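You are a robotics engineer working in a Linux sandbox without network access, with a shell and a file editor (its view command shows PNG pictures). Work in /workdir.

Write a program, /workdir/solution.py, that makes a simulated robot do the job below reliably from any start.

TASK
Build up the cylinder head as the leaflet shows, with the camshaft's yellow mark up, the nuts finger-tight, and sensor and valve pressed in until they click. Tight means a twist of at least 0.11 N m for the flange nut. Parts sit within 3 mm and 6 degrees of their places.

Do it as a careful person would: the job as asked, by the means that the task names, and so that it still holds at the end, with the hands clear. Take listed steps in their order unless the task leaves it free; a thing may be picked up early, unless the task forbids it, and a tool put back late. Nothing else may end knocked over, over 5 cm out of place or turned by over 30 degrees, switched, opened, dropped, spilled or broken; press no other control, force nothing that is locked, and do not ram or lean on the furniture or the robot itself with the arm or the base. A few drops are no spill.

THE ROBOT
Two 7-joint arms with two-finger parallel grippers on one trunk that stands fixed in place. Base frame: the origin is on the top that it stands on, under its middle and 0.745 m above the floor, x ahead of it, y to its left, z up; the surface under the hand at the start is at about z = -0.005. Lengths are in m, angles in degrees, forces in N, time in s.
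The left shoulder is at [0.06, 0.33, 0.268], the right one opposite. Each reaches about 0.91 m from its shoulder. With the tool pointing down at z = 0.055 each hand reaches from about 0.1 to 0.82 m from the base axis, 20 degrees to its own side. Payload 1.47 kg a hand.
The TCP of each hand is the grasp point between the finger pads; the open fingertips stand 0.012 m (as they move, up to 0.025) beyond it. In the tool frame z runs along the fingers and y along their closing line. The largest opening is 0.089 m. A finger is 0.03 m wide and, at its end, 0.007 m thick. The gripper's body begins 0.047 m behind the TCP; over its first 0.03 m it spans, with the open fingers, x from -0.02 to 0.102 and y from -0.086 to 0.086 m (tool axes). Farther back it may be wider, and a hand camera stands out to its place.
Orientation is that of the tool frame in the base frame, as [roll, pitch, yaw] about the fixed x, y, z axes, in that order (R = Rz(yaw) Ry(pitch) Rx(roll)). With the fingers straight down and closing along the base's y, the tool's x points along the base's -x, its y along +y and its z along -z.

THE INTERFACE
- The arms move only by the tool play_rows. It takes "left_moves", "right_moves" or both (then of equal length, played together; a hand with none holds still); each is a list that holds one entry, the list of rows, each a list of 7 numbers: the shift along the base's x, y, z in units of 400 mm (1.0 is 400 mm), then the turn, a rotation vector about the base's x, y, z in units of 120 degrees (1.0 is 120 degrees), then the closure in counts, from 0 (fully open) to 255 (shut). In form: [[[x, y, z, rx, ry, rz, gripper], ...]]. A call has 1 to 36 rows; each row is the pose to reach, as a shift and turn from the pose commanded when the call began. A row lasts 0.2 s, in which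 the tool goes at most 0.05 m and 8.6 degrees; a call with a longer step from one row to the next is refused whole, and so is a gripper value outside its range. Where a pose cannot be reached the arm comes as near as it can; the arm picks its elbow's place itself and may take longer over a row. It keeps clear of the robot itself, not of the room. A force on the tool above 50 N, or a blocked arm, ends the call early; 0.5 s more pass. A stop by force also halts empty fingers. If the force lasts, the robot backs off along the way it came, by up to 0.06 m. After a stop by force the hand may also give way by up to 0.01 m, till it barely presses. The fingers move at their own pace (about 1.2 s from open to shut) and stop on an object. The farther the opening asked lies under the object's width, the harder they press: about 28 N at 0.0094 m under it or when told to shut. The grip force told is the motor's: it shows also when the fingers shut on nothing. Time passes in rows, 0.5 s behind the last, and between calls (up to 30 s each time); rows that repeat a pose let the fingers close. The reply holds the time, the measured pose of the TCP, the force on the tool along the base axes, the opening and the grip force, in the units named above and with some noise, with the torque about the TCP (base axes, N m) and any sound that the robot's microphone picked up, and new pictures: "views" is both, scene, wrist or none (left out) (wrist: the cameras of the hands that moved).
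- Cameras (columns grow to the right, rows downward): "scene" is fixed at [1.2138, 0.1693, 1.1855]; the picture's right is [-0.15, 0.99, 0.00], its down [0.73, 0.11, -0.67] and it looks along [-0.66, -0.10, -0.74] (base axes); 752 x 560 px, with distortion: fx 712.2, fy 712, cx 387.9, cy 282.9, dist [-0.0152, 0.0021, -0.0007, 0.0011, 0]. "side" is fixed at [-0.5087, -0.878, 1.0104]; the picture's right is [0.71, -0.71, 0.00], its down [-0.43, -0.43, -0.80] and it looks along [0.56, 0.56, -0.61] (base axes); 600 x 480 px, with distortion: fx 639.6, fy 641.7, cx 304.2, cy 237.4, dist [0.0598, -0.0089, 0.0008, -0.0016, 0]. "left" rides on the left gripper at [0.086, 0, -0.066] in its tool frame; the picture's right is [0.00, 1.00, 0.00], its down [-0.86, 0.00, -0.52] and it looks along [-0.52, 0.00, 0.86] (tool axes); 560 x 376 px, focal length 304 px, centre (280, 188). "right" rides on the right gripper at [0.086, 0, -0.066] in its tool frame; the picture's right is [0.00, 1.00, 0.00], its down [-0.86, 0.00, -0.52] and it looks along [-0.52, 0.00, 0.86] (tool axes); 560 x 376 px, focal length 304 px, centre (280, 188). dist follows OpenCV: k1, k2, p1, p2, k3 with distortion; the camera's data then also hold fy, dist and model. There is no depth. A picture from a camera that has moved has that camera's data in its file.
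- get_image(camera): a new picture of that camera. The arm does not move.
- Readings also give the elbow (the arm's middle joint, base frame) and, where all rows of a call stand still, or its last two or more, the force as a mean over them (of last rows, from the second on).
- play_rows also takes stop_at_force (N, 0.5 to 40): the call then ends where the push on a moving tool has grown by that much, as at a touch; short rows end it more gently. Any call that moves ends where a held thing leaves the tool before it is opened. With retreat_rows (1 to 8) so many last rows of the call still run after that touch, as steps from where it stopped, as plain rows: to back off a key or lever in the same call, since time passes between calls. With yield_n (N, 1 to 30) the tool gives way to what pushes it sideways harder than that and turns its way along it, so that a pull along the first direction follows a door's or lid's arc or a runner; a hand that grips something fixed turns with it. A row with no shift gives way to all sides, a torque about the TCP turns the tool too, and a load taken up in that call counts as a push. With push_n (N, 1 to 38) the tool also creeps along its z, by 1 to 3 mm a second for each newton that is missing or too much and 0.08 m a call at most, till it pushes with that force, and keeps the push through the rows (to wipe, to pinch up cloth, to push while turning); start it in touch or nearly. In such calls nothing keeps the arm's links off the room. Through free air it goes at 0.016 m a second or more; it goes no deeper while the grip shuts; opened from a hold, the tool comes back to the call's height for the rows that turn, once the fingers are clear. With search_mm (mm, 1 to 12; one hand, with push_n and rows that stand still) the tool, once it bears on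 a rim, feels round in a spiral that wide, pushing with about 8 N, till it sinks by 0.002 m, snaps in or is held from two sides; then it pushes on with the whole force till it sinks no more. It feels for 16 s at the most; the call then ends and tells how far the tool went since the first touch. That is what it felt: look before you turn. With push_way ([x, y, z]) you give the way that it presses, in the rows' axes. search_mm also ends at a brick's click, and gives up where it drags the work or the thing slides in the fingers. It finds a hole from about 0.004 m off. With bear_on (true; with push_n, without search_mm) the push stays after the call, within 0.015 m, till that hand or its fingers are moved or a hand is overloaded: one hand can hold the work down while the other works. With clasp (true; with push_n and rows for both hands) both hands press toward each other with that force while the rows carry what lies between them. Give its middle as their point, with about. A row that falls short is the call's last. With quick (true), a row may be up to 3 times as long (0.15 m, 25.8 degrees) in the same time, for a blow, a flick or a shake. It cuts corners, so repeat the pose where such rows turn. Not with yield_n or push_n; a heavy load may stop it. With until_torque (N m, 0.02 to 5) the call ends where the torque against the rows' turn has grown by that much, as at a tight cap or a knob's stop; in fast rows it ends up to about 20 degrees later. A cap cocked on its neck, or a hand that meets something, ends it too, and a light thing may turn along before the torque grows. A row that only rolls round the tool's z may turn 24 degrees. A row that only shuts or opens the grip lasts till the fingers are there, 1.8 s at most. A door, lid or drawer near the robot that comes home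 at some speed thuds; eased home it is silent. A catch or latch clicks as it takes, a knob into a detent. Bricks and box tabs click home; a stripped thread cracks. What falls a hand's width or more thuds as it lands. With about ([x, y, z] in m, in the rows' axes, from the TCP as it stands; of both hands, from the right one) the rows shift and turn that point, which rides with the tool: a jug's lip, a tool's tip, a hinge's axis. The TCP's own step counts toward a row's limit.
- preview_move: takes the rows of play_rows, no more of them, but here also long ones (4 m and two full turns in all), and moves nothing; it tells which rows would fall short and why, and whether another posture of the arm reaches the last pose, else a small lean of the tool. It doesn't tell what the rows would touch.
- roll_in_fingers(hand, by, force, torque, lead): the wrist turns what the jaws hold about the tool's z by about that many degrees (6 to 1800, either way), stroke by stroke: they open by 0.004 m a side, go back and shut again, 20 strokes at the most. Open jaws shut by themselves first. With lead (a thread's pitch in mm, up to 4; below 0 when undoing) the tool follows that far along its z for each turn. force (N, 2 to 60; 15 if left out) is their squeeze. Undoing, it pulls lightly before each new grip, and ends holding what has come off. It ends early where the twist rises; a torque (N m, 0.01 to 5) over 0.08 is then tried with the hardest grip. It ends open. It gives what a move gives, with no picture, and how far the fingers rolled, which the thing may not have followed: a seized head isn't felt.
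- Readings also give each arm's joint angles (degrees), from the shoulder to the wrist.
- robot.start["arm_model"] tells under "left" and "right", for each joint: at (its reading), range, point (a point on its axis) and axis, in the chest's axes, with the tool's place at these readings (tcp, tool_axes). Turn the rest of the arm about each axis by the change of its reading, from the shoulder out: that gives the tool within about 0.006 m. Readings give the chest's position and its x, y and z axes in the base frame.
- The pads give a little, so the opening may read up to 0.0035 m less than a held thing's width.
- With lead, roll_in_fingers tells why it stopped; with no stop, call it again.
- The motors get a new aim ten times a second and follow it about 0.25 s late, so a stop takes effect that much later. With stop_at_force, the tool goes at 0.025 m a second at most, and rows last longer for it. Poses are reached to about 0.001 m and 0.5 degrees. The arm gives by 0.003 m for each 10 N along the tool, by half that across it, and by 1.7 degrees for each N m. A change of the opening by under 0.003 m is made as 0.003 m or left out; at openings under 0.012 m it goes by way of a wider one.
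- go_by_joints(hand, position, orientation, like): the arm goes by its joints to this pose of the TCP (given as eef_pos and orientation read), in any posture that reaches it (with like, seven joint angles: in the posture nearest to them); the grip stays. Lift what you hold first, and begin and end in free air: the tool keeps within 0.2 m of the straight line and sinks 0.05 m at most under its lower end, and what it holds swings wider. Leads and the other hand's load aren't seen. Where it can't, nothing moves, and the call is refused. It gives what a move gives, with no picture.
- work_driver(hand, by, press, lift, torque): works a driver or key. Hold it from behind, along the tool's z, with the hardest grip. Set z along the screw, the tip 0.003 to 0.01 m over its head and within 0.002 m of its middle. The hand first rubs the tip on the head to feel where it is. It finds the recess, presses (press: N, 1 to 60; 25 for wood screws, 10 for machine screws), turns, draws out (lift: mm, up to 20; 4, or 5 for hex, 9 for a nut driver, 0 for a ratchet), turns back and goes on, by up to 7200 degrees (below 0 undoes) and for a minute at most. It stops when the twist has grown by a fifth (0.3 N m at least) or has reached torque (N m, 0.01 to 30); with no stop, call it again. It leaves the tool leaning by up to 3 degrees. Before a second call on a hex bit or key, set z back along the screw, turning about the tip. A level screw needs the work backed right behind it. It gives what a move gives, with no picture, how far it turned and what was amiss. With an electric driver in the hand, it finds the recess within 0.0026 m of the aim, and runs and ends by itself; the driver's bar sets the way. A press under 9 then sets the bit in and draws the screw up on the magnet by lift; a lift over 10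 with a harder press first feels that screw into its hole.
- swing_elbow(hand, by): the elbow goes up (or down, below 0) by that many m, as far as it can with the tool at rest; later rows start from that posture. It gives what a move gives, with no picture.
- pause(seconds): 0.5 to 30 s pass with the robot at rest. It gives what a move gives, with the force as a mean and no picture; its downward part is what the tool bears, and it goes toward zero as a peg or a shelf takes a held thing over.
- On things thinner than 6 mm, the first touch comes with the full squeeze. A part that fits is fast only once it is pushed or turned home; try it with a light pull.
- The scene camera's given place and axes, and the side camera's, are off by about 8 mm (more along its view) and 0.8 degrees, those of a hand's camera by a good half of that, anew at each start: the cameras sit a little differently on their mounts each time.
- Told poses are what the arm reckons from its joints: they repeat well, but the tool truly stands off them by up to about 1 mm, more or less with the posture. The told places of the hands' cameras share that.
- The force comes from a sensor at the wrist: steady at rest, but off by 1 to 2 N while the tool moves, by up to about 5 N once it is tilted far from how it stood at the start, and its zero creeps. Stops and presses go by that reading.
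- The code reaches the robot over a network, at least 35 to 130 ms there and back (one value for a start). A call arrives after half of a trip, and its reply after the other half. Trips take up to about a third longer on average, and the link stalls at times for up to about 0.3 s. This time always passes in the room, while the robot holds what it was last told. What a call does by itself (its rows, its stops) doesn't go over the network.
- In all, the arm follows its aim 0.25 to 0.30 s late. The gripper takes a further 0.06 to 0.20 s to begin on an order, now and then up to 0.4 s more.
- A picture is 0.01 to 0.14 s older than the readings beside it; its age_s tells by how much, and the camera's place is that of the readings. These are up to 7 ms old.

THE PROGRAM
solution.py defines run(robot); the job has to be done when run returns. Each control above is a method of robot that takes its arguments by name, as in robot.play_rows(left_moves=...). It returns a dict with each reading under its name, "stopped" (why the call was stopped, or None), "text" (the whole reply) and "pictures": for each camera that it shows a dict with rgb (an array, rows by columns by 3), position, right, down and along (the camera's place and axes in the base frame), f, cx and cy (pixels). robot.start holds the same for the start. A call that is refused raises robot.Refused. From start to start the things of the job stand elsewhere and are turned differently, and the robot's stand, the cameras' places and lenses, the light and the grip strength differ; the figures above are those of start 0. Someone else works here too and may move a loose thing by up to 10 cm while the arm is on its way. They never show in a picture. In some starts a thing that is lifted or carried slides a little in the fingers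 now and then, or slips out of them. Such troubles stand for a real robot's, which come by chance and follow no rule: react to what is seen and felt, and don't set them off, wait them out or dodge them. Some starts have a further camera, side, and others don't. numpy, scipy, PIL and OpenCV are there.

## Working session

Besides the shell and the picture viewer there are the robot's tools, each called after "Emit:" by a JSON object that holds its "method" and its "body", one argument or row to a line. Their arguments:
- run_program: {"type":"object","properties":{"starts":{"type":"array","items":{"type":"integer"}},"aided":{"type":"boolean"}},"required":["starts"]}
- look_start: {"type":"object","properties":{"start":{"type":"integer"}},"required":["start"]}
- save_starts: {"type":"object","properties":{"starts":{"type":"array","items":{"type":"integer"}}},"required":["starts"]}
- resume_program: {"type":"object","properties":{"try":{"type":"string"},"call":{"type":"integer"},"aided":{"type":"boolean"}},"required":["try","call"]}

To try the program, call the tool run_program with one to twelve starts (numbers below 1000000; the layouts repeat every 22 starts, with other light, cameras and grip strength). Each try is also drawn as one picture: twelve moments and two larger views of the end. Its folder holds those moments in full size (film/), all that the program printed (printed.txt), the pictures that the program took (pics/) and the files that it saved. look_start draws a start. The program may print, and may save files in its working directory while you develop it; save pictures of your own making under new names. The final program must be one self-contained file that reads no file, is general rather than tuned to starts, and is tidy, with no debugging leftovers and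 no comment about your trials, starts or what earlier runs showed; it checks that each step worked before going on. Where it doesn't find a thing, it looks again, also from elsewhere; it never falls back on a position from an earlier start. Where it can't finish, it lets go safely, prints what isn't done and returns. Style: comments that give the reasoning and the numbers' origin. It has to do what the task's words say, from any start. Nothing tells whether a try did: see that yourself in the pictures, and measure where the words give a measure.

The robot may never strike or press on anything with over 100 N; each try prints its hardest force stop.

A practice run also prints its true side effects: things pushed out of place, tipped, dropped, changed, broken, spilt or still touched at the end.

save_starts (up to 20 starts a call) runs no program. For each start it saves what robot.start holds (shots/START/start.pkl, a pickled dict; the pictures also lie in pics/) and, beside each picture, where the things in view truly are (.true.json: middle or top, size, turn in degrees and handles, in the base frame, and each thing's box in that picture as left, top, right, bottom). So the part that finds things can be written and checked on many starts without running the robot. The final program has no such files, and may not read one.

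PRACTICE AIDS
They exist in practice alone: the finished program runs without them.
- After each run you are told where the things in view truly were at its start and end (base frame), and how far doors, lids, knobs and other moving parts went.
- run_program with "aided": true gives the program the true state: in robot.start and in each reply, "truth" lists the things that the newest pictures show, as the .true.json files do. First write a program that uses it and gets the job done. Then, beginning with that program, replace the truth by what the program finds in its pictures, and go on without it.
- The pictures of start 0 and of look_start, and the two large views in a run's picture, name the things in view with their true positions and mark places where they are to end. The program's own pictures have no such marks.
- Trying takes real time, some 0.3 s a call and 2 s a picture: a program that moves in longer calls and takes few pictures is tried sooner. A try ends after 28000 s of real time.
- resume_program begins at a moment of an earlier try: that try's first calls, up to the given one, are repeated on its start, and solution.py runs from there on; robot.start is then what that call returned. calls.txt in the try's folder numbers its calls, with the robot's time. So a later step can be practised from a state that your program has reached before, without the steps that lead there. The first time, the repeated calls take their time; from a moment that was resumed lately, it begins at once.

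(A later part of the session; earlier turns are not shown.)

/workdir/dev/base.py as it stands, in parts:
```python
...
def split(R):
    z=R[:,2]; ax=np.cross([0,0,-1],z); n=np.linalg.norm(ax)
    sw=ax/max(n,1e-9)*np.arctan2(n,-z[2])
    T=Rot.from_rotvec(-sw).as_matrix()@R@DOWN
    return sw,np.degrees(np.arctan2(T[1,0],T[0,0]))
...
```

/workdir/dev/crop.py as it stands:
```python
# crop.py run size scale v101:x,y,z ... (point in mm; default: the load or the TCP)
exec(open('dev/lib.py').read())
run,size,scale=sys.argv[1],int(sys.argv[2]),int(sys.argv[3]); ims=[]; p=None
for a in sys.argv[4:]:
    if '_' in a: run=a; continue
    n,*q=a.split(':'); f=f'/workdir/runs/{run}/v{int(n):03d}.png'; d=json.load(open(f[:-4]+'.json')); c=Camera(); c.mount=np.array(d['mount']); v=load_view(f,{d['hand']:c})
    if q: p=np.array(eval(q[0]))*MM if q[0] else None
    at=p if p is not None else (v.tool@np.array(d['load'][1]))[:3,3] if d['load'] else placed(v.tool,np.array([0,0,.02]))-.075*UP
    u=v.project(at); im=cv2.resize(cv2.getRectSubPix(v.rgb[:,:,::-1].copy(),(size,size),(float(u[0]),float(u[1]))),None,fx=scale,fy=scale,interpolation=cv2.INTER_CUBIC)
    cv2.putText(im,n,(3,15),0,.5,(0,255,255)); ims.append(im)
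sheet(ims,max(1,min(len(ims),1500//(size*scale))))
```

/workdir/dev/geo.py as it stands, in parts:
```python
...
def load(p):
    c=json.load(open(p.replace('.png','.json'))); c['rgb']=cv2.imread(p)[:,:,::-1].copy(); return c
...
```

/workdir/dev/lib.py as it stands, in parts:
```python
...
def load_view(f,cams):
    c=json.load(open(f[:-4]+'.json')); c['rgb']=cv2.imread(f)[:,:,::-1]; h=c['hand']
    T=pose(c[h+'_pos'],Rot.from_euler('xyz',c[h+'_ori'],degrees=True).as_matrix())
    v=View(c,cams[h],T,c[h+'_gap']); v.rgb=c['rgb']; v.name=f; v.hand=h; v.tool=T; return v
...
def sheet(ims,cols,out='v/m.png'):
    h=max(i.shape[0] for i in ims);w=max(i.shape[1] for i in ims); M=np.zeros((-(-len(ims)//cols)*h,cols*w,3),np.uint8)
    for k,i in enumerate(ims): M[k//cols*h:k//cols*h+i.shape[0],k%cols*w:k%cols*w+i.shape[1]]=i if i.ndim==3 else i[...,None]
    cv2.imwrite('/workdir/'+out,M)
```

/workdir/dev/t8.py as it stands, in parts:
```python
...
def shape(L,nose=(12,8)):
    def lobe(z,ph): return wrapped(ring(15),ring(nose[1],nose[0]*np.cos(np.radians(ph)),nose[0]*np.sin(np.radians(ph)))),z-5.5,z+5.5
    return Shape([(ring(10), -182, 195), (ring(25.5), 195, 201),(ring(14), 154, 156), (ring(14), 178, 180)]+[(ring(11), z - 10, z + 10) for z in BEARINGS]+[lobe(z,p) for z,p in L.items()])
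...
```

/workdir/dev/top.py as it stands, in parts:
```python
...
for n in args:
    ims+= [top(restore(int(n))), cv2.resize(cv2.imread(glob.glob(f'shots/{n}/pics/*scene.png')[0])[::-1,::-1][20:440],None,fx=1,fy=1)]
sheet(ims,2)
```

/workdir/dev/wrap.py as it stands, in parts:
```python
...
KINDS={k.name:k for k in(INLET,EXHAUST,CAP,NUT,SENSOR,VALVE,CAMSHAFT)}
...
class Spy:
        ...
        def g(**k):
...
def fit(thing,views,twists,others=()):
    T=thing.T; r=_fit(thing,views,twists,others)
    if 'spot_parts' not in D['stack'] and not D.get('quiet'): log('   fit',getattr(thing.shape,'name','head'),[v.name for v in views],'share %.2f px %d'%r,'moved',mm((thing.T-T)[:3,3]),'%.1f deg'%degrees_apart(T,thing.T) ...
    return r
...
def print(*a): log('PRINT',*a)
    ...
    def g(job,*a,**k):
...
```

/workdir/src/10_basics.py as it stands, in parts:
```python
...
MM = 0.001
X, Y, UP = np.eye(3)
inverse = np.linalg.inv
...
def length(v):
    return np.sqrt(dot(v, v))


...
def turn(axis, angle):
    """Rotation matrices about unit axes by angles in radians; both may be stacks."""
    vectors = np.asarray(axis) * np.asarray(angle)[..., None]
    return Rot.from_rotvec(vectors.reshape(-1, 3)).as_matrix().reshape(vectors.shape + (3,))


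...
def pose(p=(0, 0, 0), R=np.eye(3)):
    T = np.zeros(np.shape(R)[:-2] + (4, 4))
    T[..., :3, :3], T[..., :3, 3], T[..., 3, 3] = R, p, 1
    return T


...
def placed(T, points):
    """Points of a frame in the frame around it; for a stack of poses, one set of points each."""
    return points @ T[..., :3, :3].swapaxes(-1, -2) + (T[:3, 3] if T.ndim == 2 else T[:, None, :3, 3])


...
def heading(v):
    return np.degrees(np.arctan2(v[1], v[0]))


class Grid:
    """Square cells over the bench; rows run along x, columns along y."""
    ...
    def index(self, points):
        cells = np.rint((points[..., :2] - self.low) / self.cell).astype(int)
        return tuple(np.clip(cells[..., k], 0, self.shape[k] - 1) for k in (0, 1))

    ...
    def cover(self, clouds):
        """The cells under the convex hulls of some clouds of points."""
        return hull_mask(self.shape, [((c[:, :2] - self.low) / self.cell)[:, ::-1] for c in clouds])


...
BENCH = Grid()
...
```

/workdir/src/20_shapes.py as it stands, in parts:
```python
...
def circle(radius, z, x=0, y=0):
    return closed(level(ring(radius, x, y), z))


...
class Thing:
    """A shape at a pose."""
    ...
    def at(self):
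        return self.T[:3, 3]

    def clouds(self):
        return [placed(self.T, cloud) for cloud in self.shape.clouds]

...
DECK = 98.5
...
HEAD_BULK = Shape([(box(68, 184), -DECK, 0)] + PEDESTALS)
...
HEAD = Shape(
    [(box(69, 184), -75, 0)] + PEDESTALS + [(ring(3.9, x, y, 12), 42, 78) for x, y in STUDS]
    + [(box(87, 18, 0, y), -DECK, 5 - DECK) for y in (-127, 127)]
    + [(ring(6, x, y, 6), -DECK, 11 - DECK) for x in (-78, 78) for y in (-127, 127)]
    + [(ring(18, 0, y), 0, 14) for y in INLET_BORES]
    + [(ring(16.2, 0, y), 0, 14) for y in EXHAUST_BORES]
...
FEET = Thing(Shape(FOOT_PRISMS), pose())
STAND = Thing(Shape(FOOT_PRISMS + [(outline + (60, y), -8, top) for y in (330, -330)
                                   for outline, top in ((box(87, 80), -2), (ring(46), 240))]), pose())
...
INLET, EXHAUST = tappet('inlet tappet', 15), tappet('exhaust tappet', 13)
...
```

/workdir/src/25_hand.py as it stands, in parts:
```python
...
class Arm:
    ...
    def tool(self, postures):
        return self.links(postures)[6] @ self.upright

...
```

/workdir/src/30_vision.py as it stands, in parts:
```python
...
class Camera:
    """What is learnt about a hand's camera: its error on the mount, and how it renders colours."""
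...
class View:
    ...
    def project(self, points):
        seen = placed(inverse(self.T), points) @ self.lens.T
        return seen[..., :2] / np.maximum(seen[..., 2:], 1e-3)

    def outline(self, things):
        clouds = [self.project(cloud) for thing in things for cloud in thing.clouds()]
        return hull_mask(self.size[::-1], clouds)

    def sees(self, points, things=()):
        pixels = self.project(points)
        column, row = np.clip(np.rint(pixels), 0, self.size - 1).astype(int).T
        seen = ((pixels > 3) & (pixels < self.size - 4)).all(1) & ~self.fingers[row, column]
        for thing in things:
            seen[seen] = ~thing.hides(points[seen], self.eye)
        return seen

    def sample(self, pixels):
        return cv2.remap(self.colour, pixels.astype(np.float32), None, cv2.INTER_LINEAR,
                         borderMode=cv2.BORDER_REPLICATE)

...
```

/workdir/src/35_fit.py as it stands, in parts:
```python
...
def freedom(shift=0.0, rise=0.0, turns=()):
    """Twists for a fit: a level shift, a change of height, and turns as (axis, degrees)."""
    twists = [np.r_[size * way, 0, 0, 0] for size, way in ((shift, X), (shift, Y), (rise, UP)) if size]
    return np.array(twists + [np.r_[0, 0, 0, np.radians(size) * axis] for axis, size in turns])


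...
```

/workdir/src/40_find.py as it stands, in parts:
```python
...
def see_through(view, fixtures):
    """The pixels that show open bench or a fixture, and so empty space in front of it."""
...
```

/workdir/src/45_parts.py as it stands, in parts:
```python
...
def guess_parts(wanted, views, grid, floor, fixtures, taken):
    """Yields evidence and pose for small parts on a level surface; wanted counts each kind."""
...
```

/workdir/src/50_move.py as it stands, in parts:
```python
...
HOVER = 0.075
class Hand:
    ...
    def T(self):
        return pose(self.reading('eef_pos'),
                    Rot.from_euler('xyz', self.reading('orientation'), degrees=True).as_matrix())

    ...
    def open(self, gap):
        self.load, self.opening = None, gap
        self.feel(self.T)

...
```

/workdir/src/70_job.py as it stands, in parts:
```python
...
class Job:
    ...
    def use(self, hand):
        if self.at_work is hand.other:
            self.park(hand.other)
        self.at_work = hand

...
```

```bash
cd /workdir; for s in 0 1 2 3 4 7 8 10 11 13 17 20; do grep -B3 'PRINT \(the fingers\|something\|.*lies otherwise\|.*not where\)' runs/035_start$s/log.txt | grep 'pick\|recog\|PRINT\|stop_at' | sed "s/^/$s /" | cut -c1-140; done; grep -A1 slipped runs/035_*/log.txt | cut -c1-260
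```

```text
0 [231 c115] pick bearing cap [175.6, -196.4, 8.5] left yaw 74 lean 0 w 18.0 open 30.0
0 [243 c121]    recognise bearing cap v039 share 0.63 moved [0.2, 0.8, 0.0] 180.0 deg 
0 [243 c121] PRINT the bearing cap lies otherwise than it seemed 
1 [400 c218] pick sensor [322.5, 461.9, 5.5] left yaw -88 lean 45 w 27.0 open 39.0
1 [411 c223]    recognise sensor v063 share 0.56 moved [0.6, -2.3, 0.0] 179.3 deg 
1 [411 c223] PRINT the sensor lies otherwise than it seemed 
1 [631 c351] pick flange nut [398.0, -320.0, -2.0] right yaw 60 lean 0 w 13.0 open 25.0
1 [638 c356]    recognise flange nut v093 share 0.08 moved [-3.0, -3.9, 0.0] 180.0 deg 
1 [638 c356] PRINT the flange nut is not where it was seen [395.0, -323.9, -2.0]
2 [143 c79] pick flange nut [291.4, -213.9, -1.4] left yaw -18 lean 0 w 13.0 open 25.0
2 [178 c85]    recognise flange nut v032 share 0.71 moved [0.9, -0.0, 0.0] 1.3 deg 
2 [187 c93] PRINT the fingers did not meet the flange nut as expected [292.3, -213.9, -1.4]
2 [366 c201] pick sensor [496.5, 416.8, 6.1] left yaw 123 lean 45 w 27.0 open 39.0
2 [373 c206]    recognise sensor v059 share 0.57 moved [-0.9, 2.5, 0.0] 0.6 deg 
2 [378 c209]    play_rows {'stop_at_force': 5} z 27.6 F [0.0, -0.4, 1.4] stopped in row 16 (left hand): the force on the tool changed by as 
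2 [379 c211] PRINT something is in the way of the hand 
4 [412 c214] pick valve [202.1, 462.7, 8.0] left yaw 146 lean 45 w 21.4 open 33.4
4 [423 c222]    recognise valve v060 share 0.67 moved [0.3, -0.6, 0.0] 0.2 deg 
4 [435 c230] PRINT the fingers did not meet the valve as expected [202.4, 462.1, 8.0]
4 [531 c289] pick flange nut [283.9, -192.4, 3.3] left yaw 10 lean 0 w 13.0 open 25.0
4 [541 c295]    recognise flange nut v071 share 0.70 moved [-0.1, -2.0, 0.0] 4.9 deg 
4 [541 c295] PRINT the flange nut lies otherwise than it seemed 
7 [402 c224] pick flange nut [317.7, -292.6, 0.7] right yaw -107 lean 0 w 13.0 open 25.0
7 [415 c231]    recognise flange nut v063 share 0.62 moved [-0.3, -0.6, 0.0] 5.0 deg 
7 [426 c239] PRINT the fingers did not meet the flange nut as expected [317.4, -293.2, 0.7]
10 [248 c127] pick bearing cap [540.9, 136.2, 7.6] left yaw 32 lean 0 w 18.0 open 30.0
10 [267 c136]    recognise bearing cap v042 share 0.66 moved [0.7, 0.1, 0.0] 180.0 deg 
10 [267 c136] PRINT the bearing cap lies otherwise than it seemed 
10 [317 c171] pick sensor [348.1, 494.8, 8.1] left yaw -86 lean 45 w 27.0 open 39.0
10 [326 c176]    recognise sensor v050 share 0.59 moved [0.1, -0.4, 0.0] 179.2 deg 
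10 [326 c176] PRINT the sensor lies otherwise than it seemed 
13 [147 c79] pick flange nut [309.0, -347.2, 3.0] right yaw -128 lean 0 w 13.0 open 25.0
13 [194 c88]    recognise flange nut v032 share 0.59 moved [-0.3, -0.7, 0.0] 3.4 deg 
13 [204 c96] PRINT the fingers did not meet the flange nut as expected [308.7, -347.9, 3.0]
17 [374 c214] pick inlet tappet [357.3, 424.1, 11.0] left yaw -120 lean 0 w 30.0 open 42.0
17 [384 c219]    recognise inlet tappet v058 share 0.65 moved [0.1, -0.3, 0.0] 0.0 deg 
17 [394 c227] PRINT the fingers did not meet the inlet tappet as expected [357.4, 423.8, 11.0]
runs/035_start13/log.txt:[294 c150] PRINT the exhaust tappet slipped out of the fingers [254.9, 189.4, 51.0]
runs/035_start13/log.txt-[298 c152]   truth [([0.254, 0.161, 0.01], 90), ([0.08, 0.188, 0.01], 0), ([0.244, 0.306, 0.01], 0), ([0.162, 0.127, 0.01], 0)]
--
runs/035_start8/log.txt:[219 c115] PRINT the bearing cap slipped out of the fingers [435.6, -361.8, 46.2]
runs/035_start8/log.txt-[224 c117]   truth [([0.18, -0.253, 0.006], 0), ([0.141, -0.133, 0.006], 0), ([0.431, -0.367, 0.006], 0)]
```

```bash
cd /workdir; m(){ echo "-- $1"; awk -v a=$2 -v b=$3 '$1>=a && $1<=b' runs/035_start$1/moves.txt | sed 's/play_rows//; s/J\[.*\] //' | cut -c1-135; }; m 2 88 91; m 7 234 237; m 13 91 94; m 4 225 228; m 17 222 225; m 2 206 210; python - <<'E'
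import json
for r,n in ((2,32),(7,63),(13,32),(17,58),(17,59)):
    d=json.load(open(f'runs/035_start{r}/v{n:03d}.json'))
    print(r,n,[(t['centre'],t['yaw'],t['tilt']) for t in d['truth'] if t['name']==('flange nut' if r!=17 else 'inlet tappet')])
E
timeout 100 python dev/crop.py 035_start2 80 3 32:292,-214,0 035_start7 63:317,-293,1 035_start13 32:309,-348,3 035_start4 60:202,462,8 035_start17 58:357,424,11 035_start2 59:496,417,6 035_start0 39:176,-196,8 035_start10 42:541,136,8 50:348,495,8 035_start1 63:322,462,5 035_start4 71:284,-192,3
```

```text
-- 2
88 182.2  left {'stop_at_force': 5} p[292.4, -213.9, 20.7] o[180.0, 0.0, -16.2] F[0.2, -0.1, 0.0] M[0.01, 0.04, -0.01] g0.0248 None []
89 183.0  left {} p[292.6, -213.6, 21.9] o[-180.0, 0.0, -16.7] F[0.1, 0.0, 0.0] M[0.0, 0.02, -0.01] g0.0248 None []
90 184.4  left {} p[292.6, -213.6, 21.8] o[-180.0, 0.0, -16.7] F[0.2, -0.1, 0.0] M[0.01, 0.03, 0.0] g0.0 None []
91 185.6  left {} p[292.6, -213.6, 21.8] o[-180.0, 0.0, -16.7] F[0.1, 0.0, -0.1] M[-0.01, 0.03, 0.0] g0.0248 None []
-- 7
234 419.6  right {'stop_at_force': 5} p[317.4, -293.1, 22.8] o[-179.8, 0.2, -112.2] F[0.1, -0.1, 0.3] M[0.02, -0.01, -0.01] g0.025 None
235 420.4  right {} p[317.4, -293.1, 22.9] o[-179.8, 0.2, -112.2] F[0.2, -0.1, 0.3] M[0.02, 0.01, -0.02] g0.025 None []
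236 421.6  right {} p[317.7, -293.2, 24.1] o[179.7, 0.0, -112.2] F[-0.5, -0.1, 0.4] M[0.02, -0.08, -0.02] g0.0 None []
237 423.0  right {} p[317.7, -293.2, 24.1] o[179.7, 0.0, -112.2] F[-0.4, 0.0, 0.4] M[0.0, -0.07, -0.02] g0.025 None []
-- 13
91 198.9  right {'stop_at_force': 5} p[308.7, -347.3, 25.2] o[179.9, 0.1, -131.0] F[-0.4, -0.2, -0.3] M[0.03, -0.05, 0.0] g0.0249 None 
92 199.7  right {} p[309.4, -348.0, 26.4] o[180.0, 0.2, -131.0] F[-0.2, 0.0, -0.3] M[0.0, -0.02, 0.0] g0.0249 None []
93 201.0  right {} p[309.4, -348.1, 26.3] o[180.0, 0.2, -131.0] F[-0.3, 0.0, -0.1] M[0.0, -0.04, 0.0] g0.0 None []
94 202.2  right {} p[309.4, -348.1, 26.3] o[180.0, 0.2, -131.0] F[-0.4, 0.2, -0.1] M[-0.03, -0.05, 0.0] g0.0249 None []
-- 4
225 428.5  left {'stop_at_force': 5} p[215.5, 454.2, 28.2] o[-179.7, -44.8, 146.2] F[0.3, -0.4, -0.4] M[0.07, 0.06, -0.01] g0.034 None 
226 429.4  left {} p[214.1, 453.4, 28.1] o[179.8, -45.2, 146.5] F[0.5, -0.4, -0.7] M[0.09, 0.13, 0.01] g0.034 None []
227 431.2  left {} p[214.2, 453.4, 28.1] o[179.8, -45.2, 146.5] F[0.5, -0.4, -0.7] M[0.09, 0.11, 0.0] g0.0 None []
228 432.7  left {} p[214.2, 453.4, 28.1] o[179.8, -45.2, 146.5] F[0.4, -0.3, -0.7] M[0.09, 0.11, 0.01] g0.034 None []
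-- 17
222 388.2  left {'stop_at_force': 5} p[357.3, 424.3, 39.4] o[180.0, -0.2, -120.0] F[0.3, 0.2, 0.2] M[-0.03, 0.04, -0.01] g0.0423 None [
223 388.9  left {} p[357.3, 424.4, 38.0] o[180.0, -0.2, -120.0] F[0.2, -0.2, -0.1] M[0.03, 0.02, -0.01] g0.0423 None []
224 390.3  left {} p[357.4, 423.6, 38.3] o[179.9, 0.3, -120.0] F[0.2, 0.1, -0.1] M[-0.01, 0.01, 0.0] g0.0 None []
225 391.7  left {} p[357.4, 423.6, 38.3] o[179.9, 0.3, -120.0] F[0.1, -0.1, -0.3] M[0.02, 0.0, 0.0] g0.0417 None []
-- 2
206 373.0  left {} p[504.1, 405.4, 99.0] o[-179.9, -45.0, 122.6] F[0.1, -0.3, 0.3] M[-0.01, 0.01, -0.01] g0.0396 None []
207 374.0  left {} p[503.4, 408.1, 99.1] o[-179.9, -45.0, 123.2] F[0.2, -0.4, 0.5] M[0.0, 0.01, -0.01] g0.0396 None []
209 378.1  left {'stop_at_force': 5} p[502.7, 408.4, 27.6] o[-179.8, -45.0, 123.1] F[0.0, -0.4, 1.4] M[-0.02, 0.05, 0.01] g0.0396 stopp
2 32 [([0.261, -0.275, -0.002], -96.0, 0), ([0.229, -0.028, -0.002], 108.0, 0), ([0.563, -0.02, -0.002], 127.0, 0), ([0.179, -0.047, -0.002], -70.0, 0), ([0.305, -0.068, -0.002], -86.0, 0)]
7 63 [([0.317, -0.293, 0.0], -20.0, 0), ([0.286, -0.341, 0.0], -161.0, 0), ([0.394, -0.481, 0.0], 143.0, 0), ([0.388, -0.297, 0.0], 119.0, 0)]
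13 32 [([0.32, -0.434, 0.003], 63.0, 0), ([0.308, -0.348, 0.003], -101.0, 0), ([0.21, -0.277, 0.003], 83.0, 0), ([0.223, -0.329, 0.003], -61.0, 0)]
17 58 [([0.448, -0.057, 0.011], 0.0, 0), ([0.28, 0.412, 0.011], 9.0, 0), ([0.314, 0.536, 0.011], -31.0, 0), ([0.357, 0.425, 0.011], 147.0, 0)]
17 59 [([0.448, -0.057, 0.011], 0.0, 0), ([0.28, 0.412, 0.011], 9.0, 0), ([0.314, 0.536, 0.011], -31.0, 0), ([0.432, 0.426, 0.011], 141.0, 0)]
```

View /workdir/v/m.png

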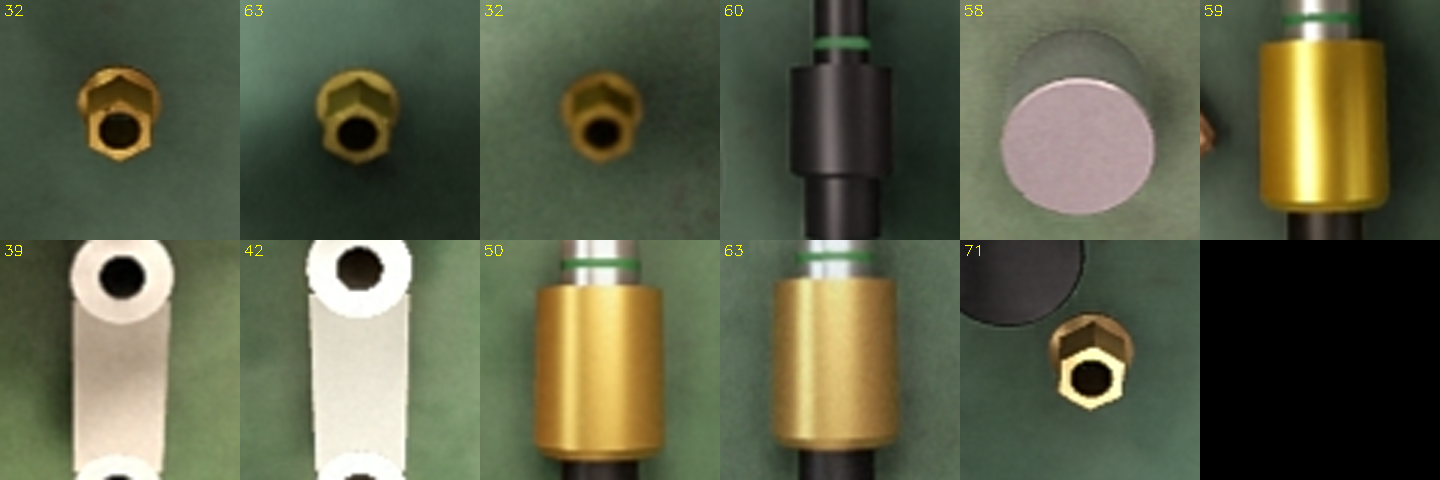

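```bash
cd /workdir; cat > dev/drops.py <<'E'
__name__='x'; import sys; ARGS=sys.argv[1:]; sys.argv=['x','0','0']
exec(open('dev/plan.py').read()); fit=real_fit
def cams_of(run):
    st=pickle.load(open(f'runs/{run}/state00.pkl','rb')); cams={}
    for h,c in zip(('left','right'),st['cams']): cams[h]=Camera(); cams[h].__dict__.update(c)
    return st,cams
def drops():
    for f in sorted(glob.glob('runs/*/drops.jsonl')):
        run=f.split('/')[1]; st,cams=cams_of(run)
        for l in open(f):
            d=json.loads(l); d['run']=run; d['head']=Thing(HEAD,st['head']); d['floor']=st['head'][2,3]-DECK*MM; d['st']=st; d['cams']=cams
            d['V']=[load_view(f'runs/{run}/{v}.png',cams) for v in d['views']]; yield d
E
cat > /tmp/a.py <<'E'
exec(open('dev/drops.py').read())
ims=[]
for d in sorted(drops(),key=lambda d:d['kind']):
    if d['kind'].split()[-1] not in ARGS or not d['true']: continue
    half=45 if 'tappet' in d['kind'] else 22
    for v in d['V'][:2]:
        u=v.project(np.array(d['place'])); im=cv2.resize(cv2.getRectSubPix(v.rgb[:,:,::-1].copy(),(2*half,2*half),tuple(map(float,u))),(200,200),interpolation=cv2.INTER_CUBIC)
        cv2.putText(im,d['run'][9:]+' '+str(d['true'][0]['tilt']),(3,15),0,.5,(0,255,255)); ims.append(im)
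sheet(ims,8)
E
timeout 100 python /tmp/a.py tappet nut
```

```text
(no output)
```

View /workdir/v/m.png

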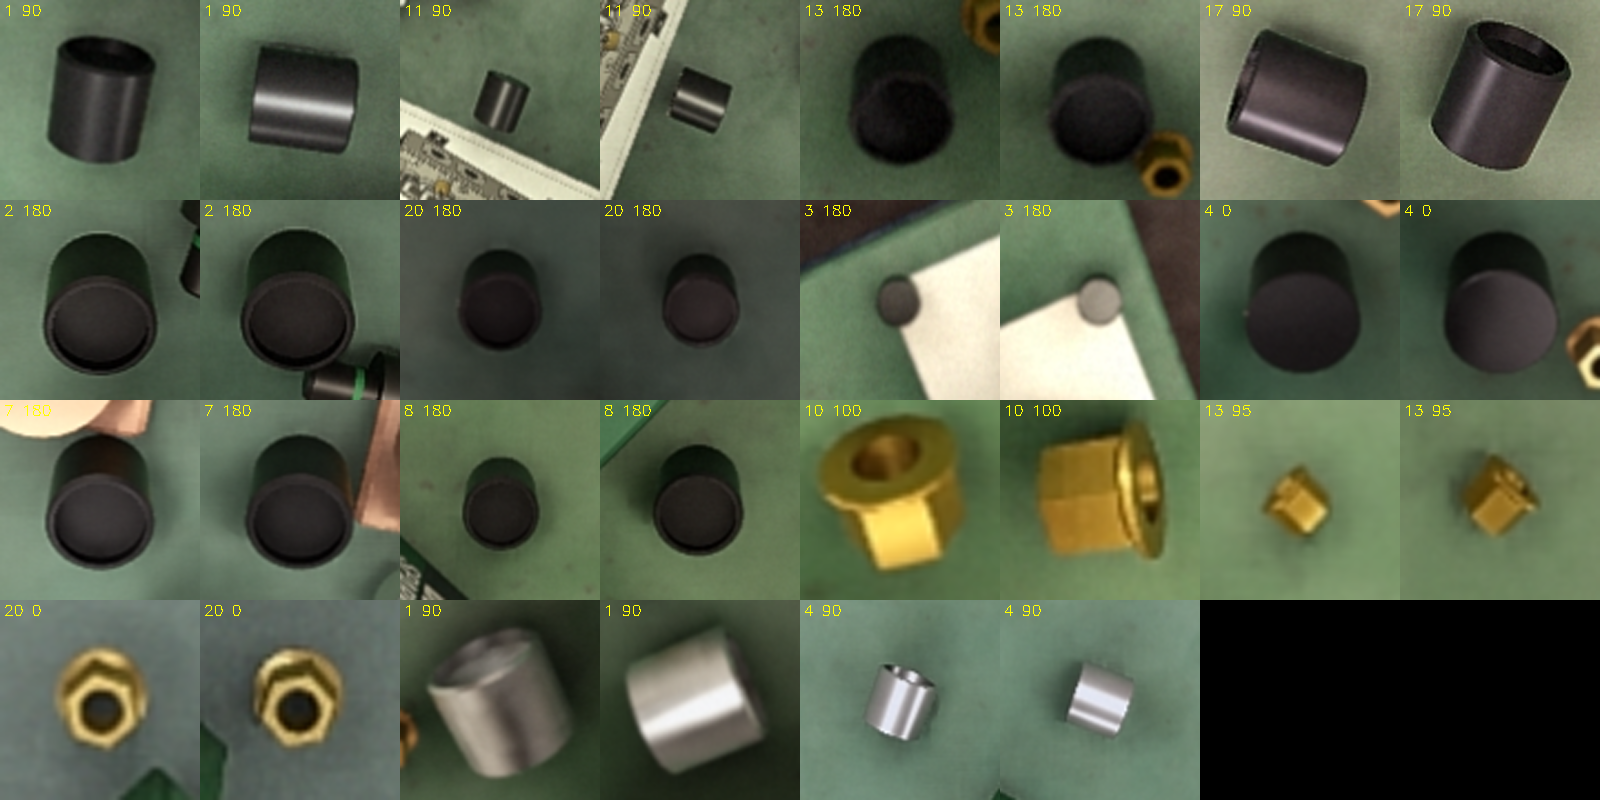

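```bash
cd /workdir; cat > /tmp/a.py <<'E'
exec(open('dev/drops.py').read())
ims=[]
for run,p in (('035_start0',(.664,.011,0)),('035_start4',(.668,.18,.012)),('035_start3',(.671,-.157,.011))):
    st,cams=cams_of(run); p=np.array(p); i=BENCH.index(p)
    print(run,st['clutter'][i],st['tall'][i],st['bench'][i])
    c=cv2.applyColorMap(np.uint8(np.clip(st['clutter']/.2,0,1)*255),cv2.COLORMAP_JET); c[~st['bench']]=0; cv2.circle(c,(int(i[1]),int(i[0])),8,(255,255,255),2)
    ims.append(cv2.resize(c,(520,325)))
for run in ('035_start0','035_start4','035_start3'):
    n=int(run[9:]); ims.append(cv2.resize(cv2.imread(glob.glob(f'shots/{n}/pics/*scene.png')[0]),(520,387)))
sheet(ims,3)
E
timeout 100 python /tmp/a.py
```

```text
035_start0 0.304 True True
035_start4 0.0 False True
035_start3 0.016 True True
```

View /workdir/v/m.png

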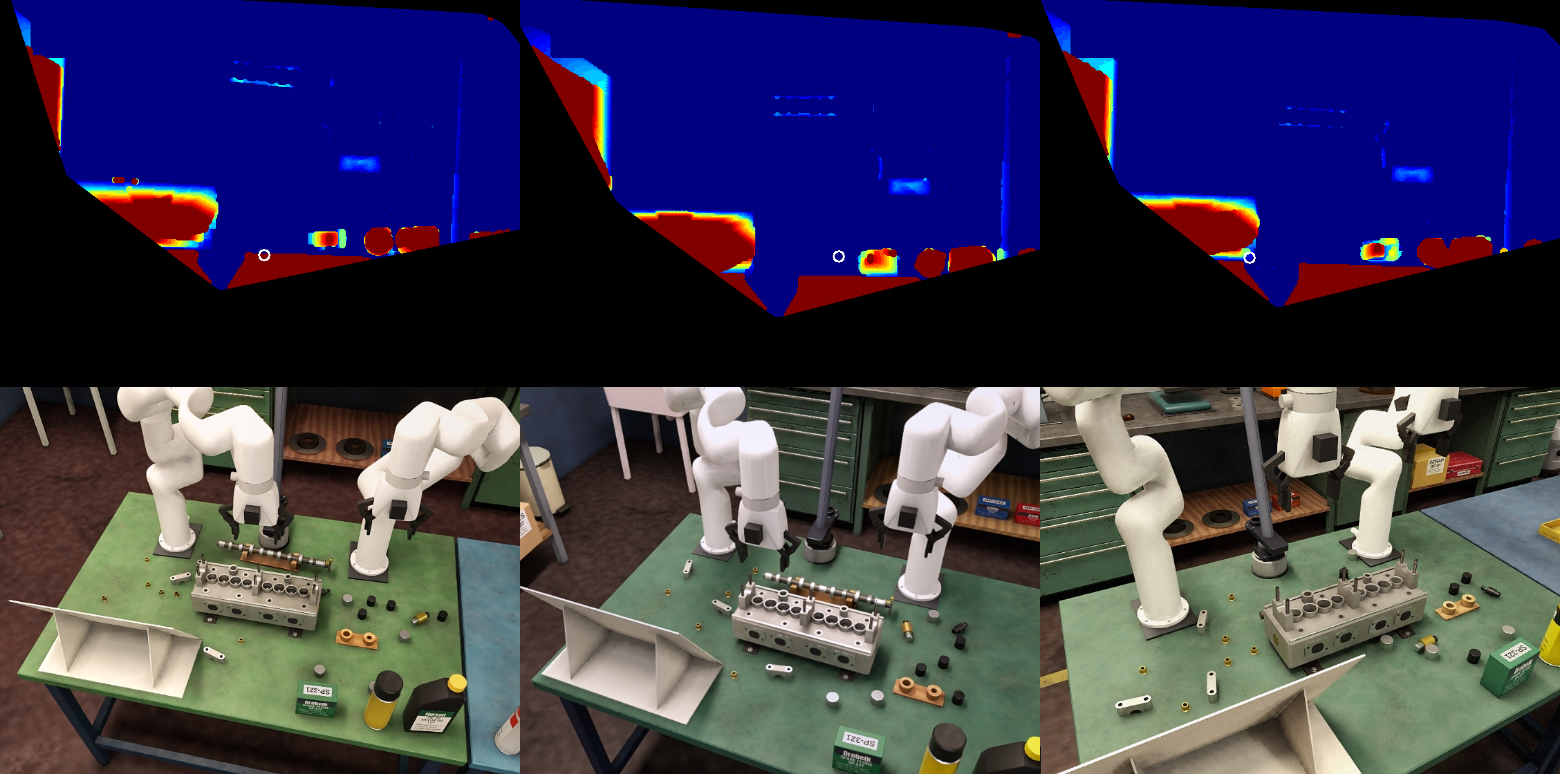

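```bash
cd /workdir; cat > /tmp/a.py <<'E'
exec(open('dev/drops.py').read())
run='035_start0'; st,cams=cams_of(run); head=Thing(HEAD,st['head']); fx=[Thing(HEAD_BULK,head.T),STAND]; ims=[]
for n in range(32):
    v=load_view(f'runs/{run}/v{n:03d}.png',cams); p=np.array([[.71,-.08,0]])
    if v.sees(p)[0]:
        c=see_through(v,fx); u=v.project(p)[0].astype(int)
        if c[u[1],u[0]]:
            im=v.rgb[:,:,::-1].copy(); im[c]=im[c]//2+(127,0,0); ims.append(im); print(n,v.outline(fx)[u[1],u[0]])
sheet(ims[:2],2)
E
timeout 100 python /tmp/a.py
cat >> dev/drops.py <<'E'
def search_views(d):
    n=int(d['views'][0][1:])-1; V=[]
    while n>0 and json.load(open(f"runs/{d['run']}/v{n:03d}.json"))['stack'][-1:]==['search']: V.append(load_view(f"runs/{d['run']}/v{n:03d}.png",d['cams'])); n-=1
    return V
E
cat > /tmp/b.py <<'E'
exec(open('dev/drops.py').read())
for d in drops():
    if not d['true'] or not d['views']: continue
    V=search_views(d); at=np.array(d['at']); k=KINDS[d['kind']]
    loose=[Thing(KINDS[n],np.array(T)) for n,T in json.load(open(V[0].name[:-4]+'.json'))['loose']]
    taken=BENCH.cover([c for t in [d['head'],FEET]+loose for c in t.clouds()])
    G=sorted(guess_parts(Counter([k]),V,Grid(at[:2]-.25,at[:2]+.25),d['floor'],[d['head'],STAND],taken),key=lambda g:-g[0])
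    ok=[length(p.at-d['place'])<.012 for e,p in G]
    print(d['run'],k.name,d['true'][0]['tilt'],'true %.2f'%max([e for (e,p),o in zip(G,ok) if o]+[-1]),'false %.2f'%max([e for (e,p),o in zip(G,ok) if not o]+[-1]),'seen in',sum(v.sees(np.array([d['place']]))[0] for v in V))
E
timeout 300 python /tmp/b.py
```

```text
25 False
035_start1 bearing cap 90 true 0.82 false 0.17 seen in 4
035_start1 exhaust tappet 90 true 0.52 false 0.25 seen in 3
035_start1 inlet tappet 90 true 0.92 false 0.05 seen in 4
035_start10 flange nut 100 true 0.79 false 0.05 seen in 3
035_start11 bearing cap 90 true 0.98 false 0.42 seen in 3
035_start11 exhaust tappet 90 true 0.26 false 0.19 seen in 4
035_start13 bearing cap 0 true 0.59 false 0.04 seen in 3
035_start13 flange nut 95 true 1.14 false 0.22 seen in 4
035_start13 exhaust tappet 180 true 1.61 false -0.09 seen in 3
035_start17 exhaust tappet 90 true 0.57 false 0.11 seen in 3
035_start2 bearing cap 90 true -1.00 false 0.53 seen in 4
035_start2 exhaust tappet 180 true 2.68 false -0.08 seen in 3
035_start20 flange nut 0 true 2.45 false -0.08 seen in 4
035_start20 exhaust tappet 180 true 2.30 false 0.19 seen in 4
035_start20 bearing cap 90 true 1.51 false 0.05 seen in 4
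035_start3 bearing cap 90 true 0.66 false 0.00 seen in 4
035_start3 exhaust tappet 180 true 1.59 false -0.03 seen in 4
035_start4 exhaust tappet 0 true 1.97 false 0.03 seen in 3
035_start4 inlet tappet 90 true 0.22 false 0.28 seen in 4
035_start7 bearing cap 90 true 0.96 false 0.15 seen in 4
035_start7 bearing cap 180 true 2.48 false 0.01 seen in 4
035_start7 exhaust tappet 180 true 2.12 false 1.53 seen in 2
035_start8 exhaust tappet 180 true 2.80 false 0.16 seen in 3
```

View /workdir/v/m.png

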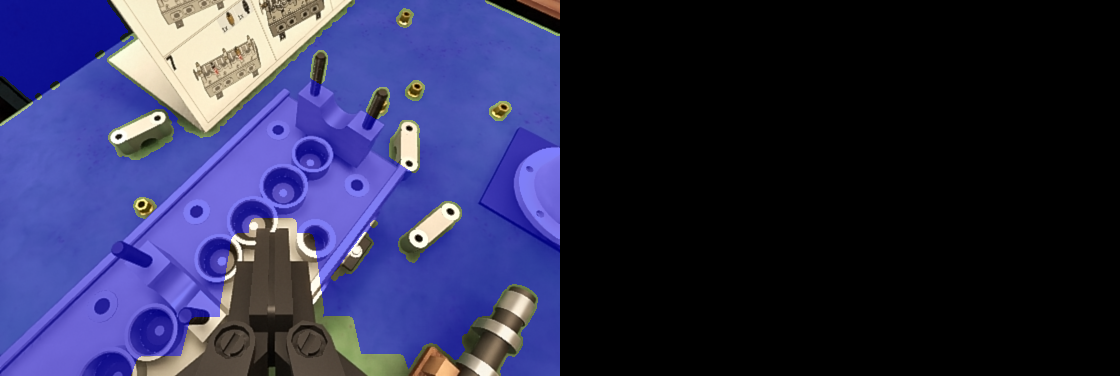

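```bash
cd /workdir; for f in runs/02[5-9]*/moves.txt runs/03*/moves.txt; do grep -B1 'left the tool' $f | sed 's/play_rows//; s/ M\[.*//' | cut -c1-110 | sed "s|^|$(echo $f | cut -d/ -f2) |"; done | grep -v -- '--$'; grep -h 'slipped\|left the tool' runs/029*/log.txt | cut -c1-120 | head -20; for r in runs/0[23]*; do [ -f $r/log.txt ] && echo -n "$(basename $r):$(grep -c '\] pick' $r/log.txt)/$(grep -c 'left the tool' $r/log.txt) "; done
```

```text
025_start10 413 616.7  right {'stop_at_force': 5} p[406.9, 220.1, 225.6] o[-179.7, 2.9, 82.7] F[2.4, 1.7, -3.2]
025_start10 414 621.4  right {'push_n': 7, 'search_mm': 4} p[407.9, 213.5, 226.4] o[179.7, 2.0, 82.7] F[0.1, 0.4, -0.3]
029_start13 197 328.7  left {} p[254.9, 189.2, 38.3] o[-179.7, -0.2, 0.0] F[0.5, 0.0, -0.2]
029_start13 199 330.2  left {} p[255.0, 189.0, 81.8] o[-179.8, -0.3, 0.0] F[0.5, 0.0, 0.0]
029_start14 467 925.8 go_by_joints left {} p[166.5, 21.5, 245.8] o[143.6, -1.0, -151.1] F[25.7, 2.5, 4.8]
029_start14 468 927.2 go_by_joints left {} p[154.6, 18.4, 201.6] o[141.8, -2.6, -151.5] F[-0.5, -0.2, -2.0]
029_start17 141 243.7  left {} p[280.7, 411.5, 38.9] o[179.9, 0.0, 135.1] F[0.0, 0.1, 0.1]
029_start17 143 245.4  left {} p[280.7, 411.7, 106.0] o[179.8, 0.0, 135.1] F[-0.2, 0.2, 0.5]
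029_start17 164 275.7  left {} p[448.7, -57.7, 38.6] o[180.0, 0.2, -30.0] F[0.0, 0.1, 0.1]
029_start17 166 277.4  left {} p[448.5, -57.6, 89.5] o[179.9, -0.1, -30.0] F[-0.1, 0.4, -0.1]
029_start18 114 244.9 go_by_joints left {} p[480.6, 460.1, 266.5] o[132.5, -6.6, 103.5] F[0.5, 0.3, 0.0]
029_start18 115 247.3 go_by_joints left {} p[591.3, 376.8, 491.3] o[106.5, 7.6, 99.2] F[-0.1, -0.1, 1.9]
029_start21 170 273.6  left {} p[486.3, 336.5, 34.7] o[179.8, -0.2, 90.1] F[0.2, 0.1, 0.2]
029_start21 172 275.7  left {} p[487.2, 336.0, 109.3] o[179.8, -0.2, 90.1] F[0.1, -0.4, -0.4]
029_start21 337 602.3 go_by_joints left {} p[559.8, 412.8, 445.1] o[117.5, -37.0, 83.3] F[0.2, -0.4, -1.0]
029_start21 338 604.0 go_by_joints left {} p[340.8, 580.5, 373.5] o[137.0, -32.6, 98.1] F[0.1, -0.4, 0.1]
029_start21 378 682.7 go_by_joints left {} p[83.3, 176.0, 168.4] o[179.7, -0.5, 29.9] F[0.3, -0.2, -0.4]
029_start21 379 684.1 go_by_joints left {} p[121.4, 165.2, 179.6] o[179.3, 0.3, 29.4] F[0.6, -0.6, 0.8]
034_start18 89 190.3  left {} p[333.2, 345.9, 33.4] o[179.9, 0.0, -135.2] F[0.5, 0.3, 0.3]
034_start18 91 192.2  left {} p[332.8, 346.0, 74.0] o[179.9, 0.0, -135.2] F[0.5, 0.5, 0.2]
034_start18 259 452.0  left {} p[576.6, 424.8, 274.7] o[180.0, 0.4, 134.8] F[0.1, 0.7, -0.5]
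034_start18 260 453.7 go_by_joints left {} p[578.1, 170.0, 252.1] o[-179.6, 0.1, 116.2] F[3.6, 10.2, -0.3]
034_start18 628 1046.7 go_by_joints right {} p[422.1, -245.3, 141.0] o[179.9, -0.1, 31.3] F[-0.1, -0.5, -0.6]
034_start18 630 1048.8  right {'stop_at_force': 5} p[421.7, -244.7, 105.2] o[179.9, 0.1, 31.3] F[-0.3, -0.4, -0.4]
034_start18 756 1265.1  left {} p[596.2, 122.2, 35.3] o[179.9, 0.2, 12.3] F[0.8, 0.3, 0.6]
034_start18 758 1266.8  left {} p[596.3, 121.9, 74.7] o[180.0, 0.1, 12.3] F[0.5, 0.6, 0.1]
034_start18 783 1302.3 go_by_joints left {} p[596.1, 118.3, 293.9] o[180.0, -0.2, 10.6] F[0.7, 0.4, -0.4]
034_start18 784 1304.9 go_by_joints left {} p[520.5, -27.0, 272.7] o[-180.0, -0.1, -84.9] F[-1.2, -0.3, -0.9]
034_start18 1037 2473.0 go_by_joints right {} p[168.1, -97.3, 111.5] o[179.9, -0.1, 168.7] F[-0.5, -1.4, -0.4]
034_start18 1038 2475.6 go_by_joints right {} p[338.8, -91.9, 217.2] o[-179.0, -0.6, 57.8] F[0.4, -2.0, 1.1]
035_start13 149 293.1  right {} p[254.9, 189.2, 78.9] o[-180.0, 0.0, 179.9] F[0.0, -0.2, -0.4]
035_start13 150 293.6  right {} p[254.9, 189.4, 78.9] o[-180.0, 0.0, 179.9] F[0.1, -0.3, -0.2]
035_start8 113 217.9  right {} p[435.3, -361.6, 34.0] o[-180.0, -0.2, 29.8] F[-0.1, -0.2, 0.1]
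035_start8 115 219.3  right {} p[435.5, -361.8, 74.2] o[180.0, -0.2, 29.7] F[0.0, -0.1, -0.2]
[330 c199]    play_rows {} z 81.8 F [0.5, 0.0, 0.0] stopped in row 5 (left hand): the held thing left the tool; the comm
[330 c199] PRINT Setback: the exhaust tappet slipped out of the fingers.
[927 c468]    go_by_joints {} z 201.6 F [-0.5, -0.2, -2.0] stopped (left hand): the held thing left the tool; the comman
[927 c468] PRINT Setback: the camshaft slipped out of the fingers.
[245 c143]    play_rows {} z 106.0 F [-0.2, 0.2, 0.5] stopped in row 7 (left hand): the held thing left the tool; the co
[245 c143] PRINT Setback: the inlet tappet slipped out of the fingers.
[277 c166]    play_rows {} z 89.5 F [-0.1, 0.4, -0.1] stopped in row 5 (left hand): the held thing left the tool; the co
[277 c166] PRINT Setback: the inlet tappet slipped out of the fingers.
[247 c115]    go_by_joints {} z 491.3 F [-0.1, -0.1, 1.9] stopped (left hand): the held thing left the tool; the command
[247 c115] PRINT Setback: the inlet tappet slipped out of the fingers.
[276 c172]    play_rows {} z 109.3 F [0.1, -0.4, -0.4] stopped in row 7 (left hand): the held thing left the tool; the c
[276 c172] PRINT Setback: the inlet tappet slipped out of the fingers.
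[604 c338]    go_by_joints {} z 373.5 F [0.1, -0.4, 0.1] stopped (left hand): the held thing left the tool; the commande
[604 c338] PRINT Setback: the exhaust tappet slipped out of the fingers.
[684 c379]    go_by_joints {} z 179.6 F [0.6, -0.6, 0.8] stopped (left hand): the held thing left the tool; the commande
[684 c379] PRINT Setback: the exhaust tappet slipped out of the fingers.
025_start1:10/0 025_start10:10/1 025_start5:10/0 025_start7:21/0 026_start10:0/0 027_start10:0/0 028_start10:0/0 029_start0:18/0 029_start12:21/0 029_start13:16/1 029_start14:12/1 029_start17:17/2 029_start18:16/1 029_start19:22/0 029_start20:8/0 029_start21:18/3 029_start4:1/0 029_start8:10/0 029_start9:14/0 030_start4:0/0 031_start4:0/0 034_start12:32/0 034_start14:27/0 034_start18:43/6 034_start9:35/0 035_start0:10/0 035_start1:11/0 035_start10:10/0 035_start11:9/0 035_start13:9/1 035_start17:8/0 035_start2:10/0 035_start20:10/0 035_start3:9/0 035_start4:9/0 035_start7:10/0 035_start8:9/1 
```

```bash
cd /workdir; cat >> dev/drops.py <<'E'
def labelled(last,runs=('029','034','035')):
    "yields run, view, believed Thing, truth entry or None, head"
    for r in sorted(glob.glob('runs/*')):
        run=r[5:]
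        if run[:3] not in runs or not glob.glob(r+'/state00.pkl'): continue
        st,cams=cams_of(run); head=Thing(HEAD,st['head'])
        for f in sorted(glob.glob(r+'/v*.json')):
            d=json.load(open(f))
            if d['stack'][-1:]!=[last]: continue
            v=load_view(f[:-5]+'.png',cams); v.d=d
            if d['load']: p=Thing(KINDS[d['load'][0]],v.tool@np.array(d['load'][1]))
            else:
                aim=placed(v.tool,.02*UP)-HOVER*UP
                p=min((Thing(KINDS[n],np.array(T)) for n,T in d['loose']),key=lambda t:length(t.at-aim))
                if length(p.at-aim)>.03: continue
            tr=[t for t in d['truth'] or [] if t['name']==p.shape.name and math.dist(t['centre'],p.at)<.012]
            yield run,v,p,tr[0] if tr else None,head
E
cat > /tmp/a.py <<'E'
exec(open('dev/drops.py').read())
import matplotlib; matplotlib.use('Agg')
E
python -c "import matplotlib" ; cat > /tmp/a.py <<'E'
exec(open('dev/drops.py').read())
def profile(p,v):
    eye=placed(inverse(p.T),v.eye); R=p.shape.spans[0][1]/2; z=.013*np.sign(eye[2])
    ways=-turn(UP,np.radians(heading(eye)+np.arange(-60,61,3)))@X
    rs=R-np.arange(.5,9,.25)*MM
    P=placed(p.T,(rs[:,None,None]*ways+z*UP).reshape(-1,3)); ok=v.sees(P).reshape(len(rs),-1).all(0)
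    if ok.sum()<8: return None,0,0
    return v.sample(v.project(P).reshape(len(rs),-1,2))[:,ok,0].mean(1),np.degrees(np.arctan2(length(eye[:2]),abs(eye[2]-z))),length(eye)
def dip(pr,k=10):
    return max(min(pr[max(0,i-k):i].max(),pr[i+1:i+1+k].max())-pr[i] for i in range(5,20))
rows=[]
for last in('pick','check_load'):
  for run,v,p,tr,head in labelled(last):
    if p.shape not in(INLET,EXHAUST) or not tr or abs(p.T[2,2])<.9 or 20<tr['tilt']<160: continue
    fit(p,[v],freedom(.003,.002*(last!='pick')),[head]); pr,a,d=profile(p,v)
    if pr is not None: rows.append((last,p.shape.name,tr['tilt']>90,dip(pr),a,d,v.name,pr))
for d in drops():
    if 'tappet' in d['kind'] and d['true'] and d['true'][0]['tilt'] in(0,180):
        p=Thing(KINDS[d['kind']],pose(d['place'])); fit(p,d['V'],freedom(.002,.002))
        for v in d['V']:
            q=Thing(p.shape,p.T); fit(q,[v],freedom(.001)); pr,a,ds=profile(q,v)
            if pr is not None: rows.append(('insp',p.shape.name,d['true'][0]['tilt']>90,dip(pr),a,ds,v.name,pr))
for key in sorted({r[:3] for r in rows}):
    R=sorted((r for r in rows if r[:3]==key),key=lambda r:r[3] if key[2] else -r[3])
    print(key,len(R),' '.join('%.2f(%d,%.2f)'%r[3:6] for r in R[:12 if key[2] else 6]))
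for r in rows:
    if r[2] and r[5]<.2 and r[0]!='insp': print(r[6],round(r[4]),(100*(r[7]-r[7].min())).round().astype(int)[::2])
E
timeout 500 python /tmp/a.py
```

```text
('check_load', 'exhaust tappet', False) 109 0.17(46,0.14) 0.12(44,0.14) 0.11(47,0.13) 0.11(44,0.14) 0.10(46,0.14) 0.10(46,0.13)
('check_load', 'inlet tappet', False) 142 0.04(49,0.13) 0.03(46,0.13) 0.02(48,0.12) 0.02(48,0.12) 0.02(47,0.13) 0.01(63,0.13)
('check_load', 'inlet tappet', True) 2 0.34(47,0.12) 0.44(46,0.13)
('insp', 'exhaust tappet', False) 4 0.06(28,0.16) 0.03(28,0.16) 0.01(20,0.22) -0.00(28,0.16)
('insp', 'exhaust tappet', True) 22 0.11(10,0.42) 0.13(10,0.42) 0.28(27,0.18) 0.34(14,0.30) 0.40(27,0.18) 0.49(19,0.24) 0.50(27,0.18) 0.53(20,0.22) 0.55(25,0.19) 0.56(23,0.21) 0.62(18,0.24) 0.83(23,0.21)
('pick', 'exhaust tappet', False) 73 0.14(28,0.20) 0.11(29,0.20) 0.11(28,0.19) 0.11(28,0.19) 0.10(30,0.19) 0.10(28,0.20)
('pick', 'inlet tappet', False) 92 0.07(30,0.19) 0.06(30,0.19) 0.04(40,0.18) 0.03(46,0.17) 0.02(30,0.19) 0.02(29,0.19)
('pick', 'inlet tappet', True) 1 0.31(28,0.18)
runs/034_start18/v043.png 29 [25 52 57 35  7  2 14 26 30 30 31 32 35 38 40 43 47]
runs/034_start18/v044.png 47 [112  58   6   5   7   5   2   0  13  31  41  46  54  65  75  85  94]
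runs/034_start18/v045.png 47 [164 198 219 197 109   6   8  11   6   2   2  13  26  36  34  30  29]Traceback (most recent call last):
  File "<string>", line 1, in <module>
    import matplotlib
ModuleNotFoundError: No module named 'matplotlib'
```

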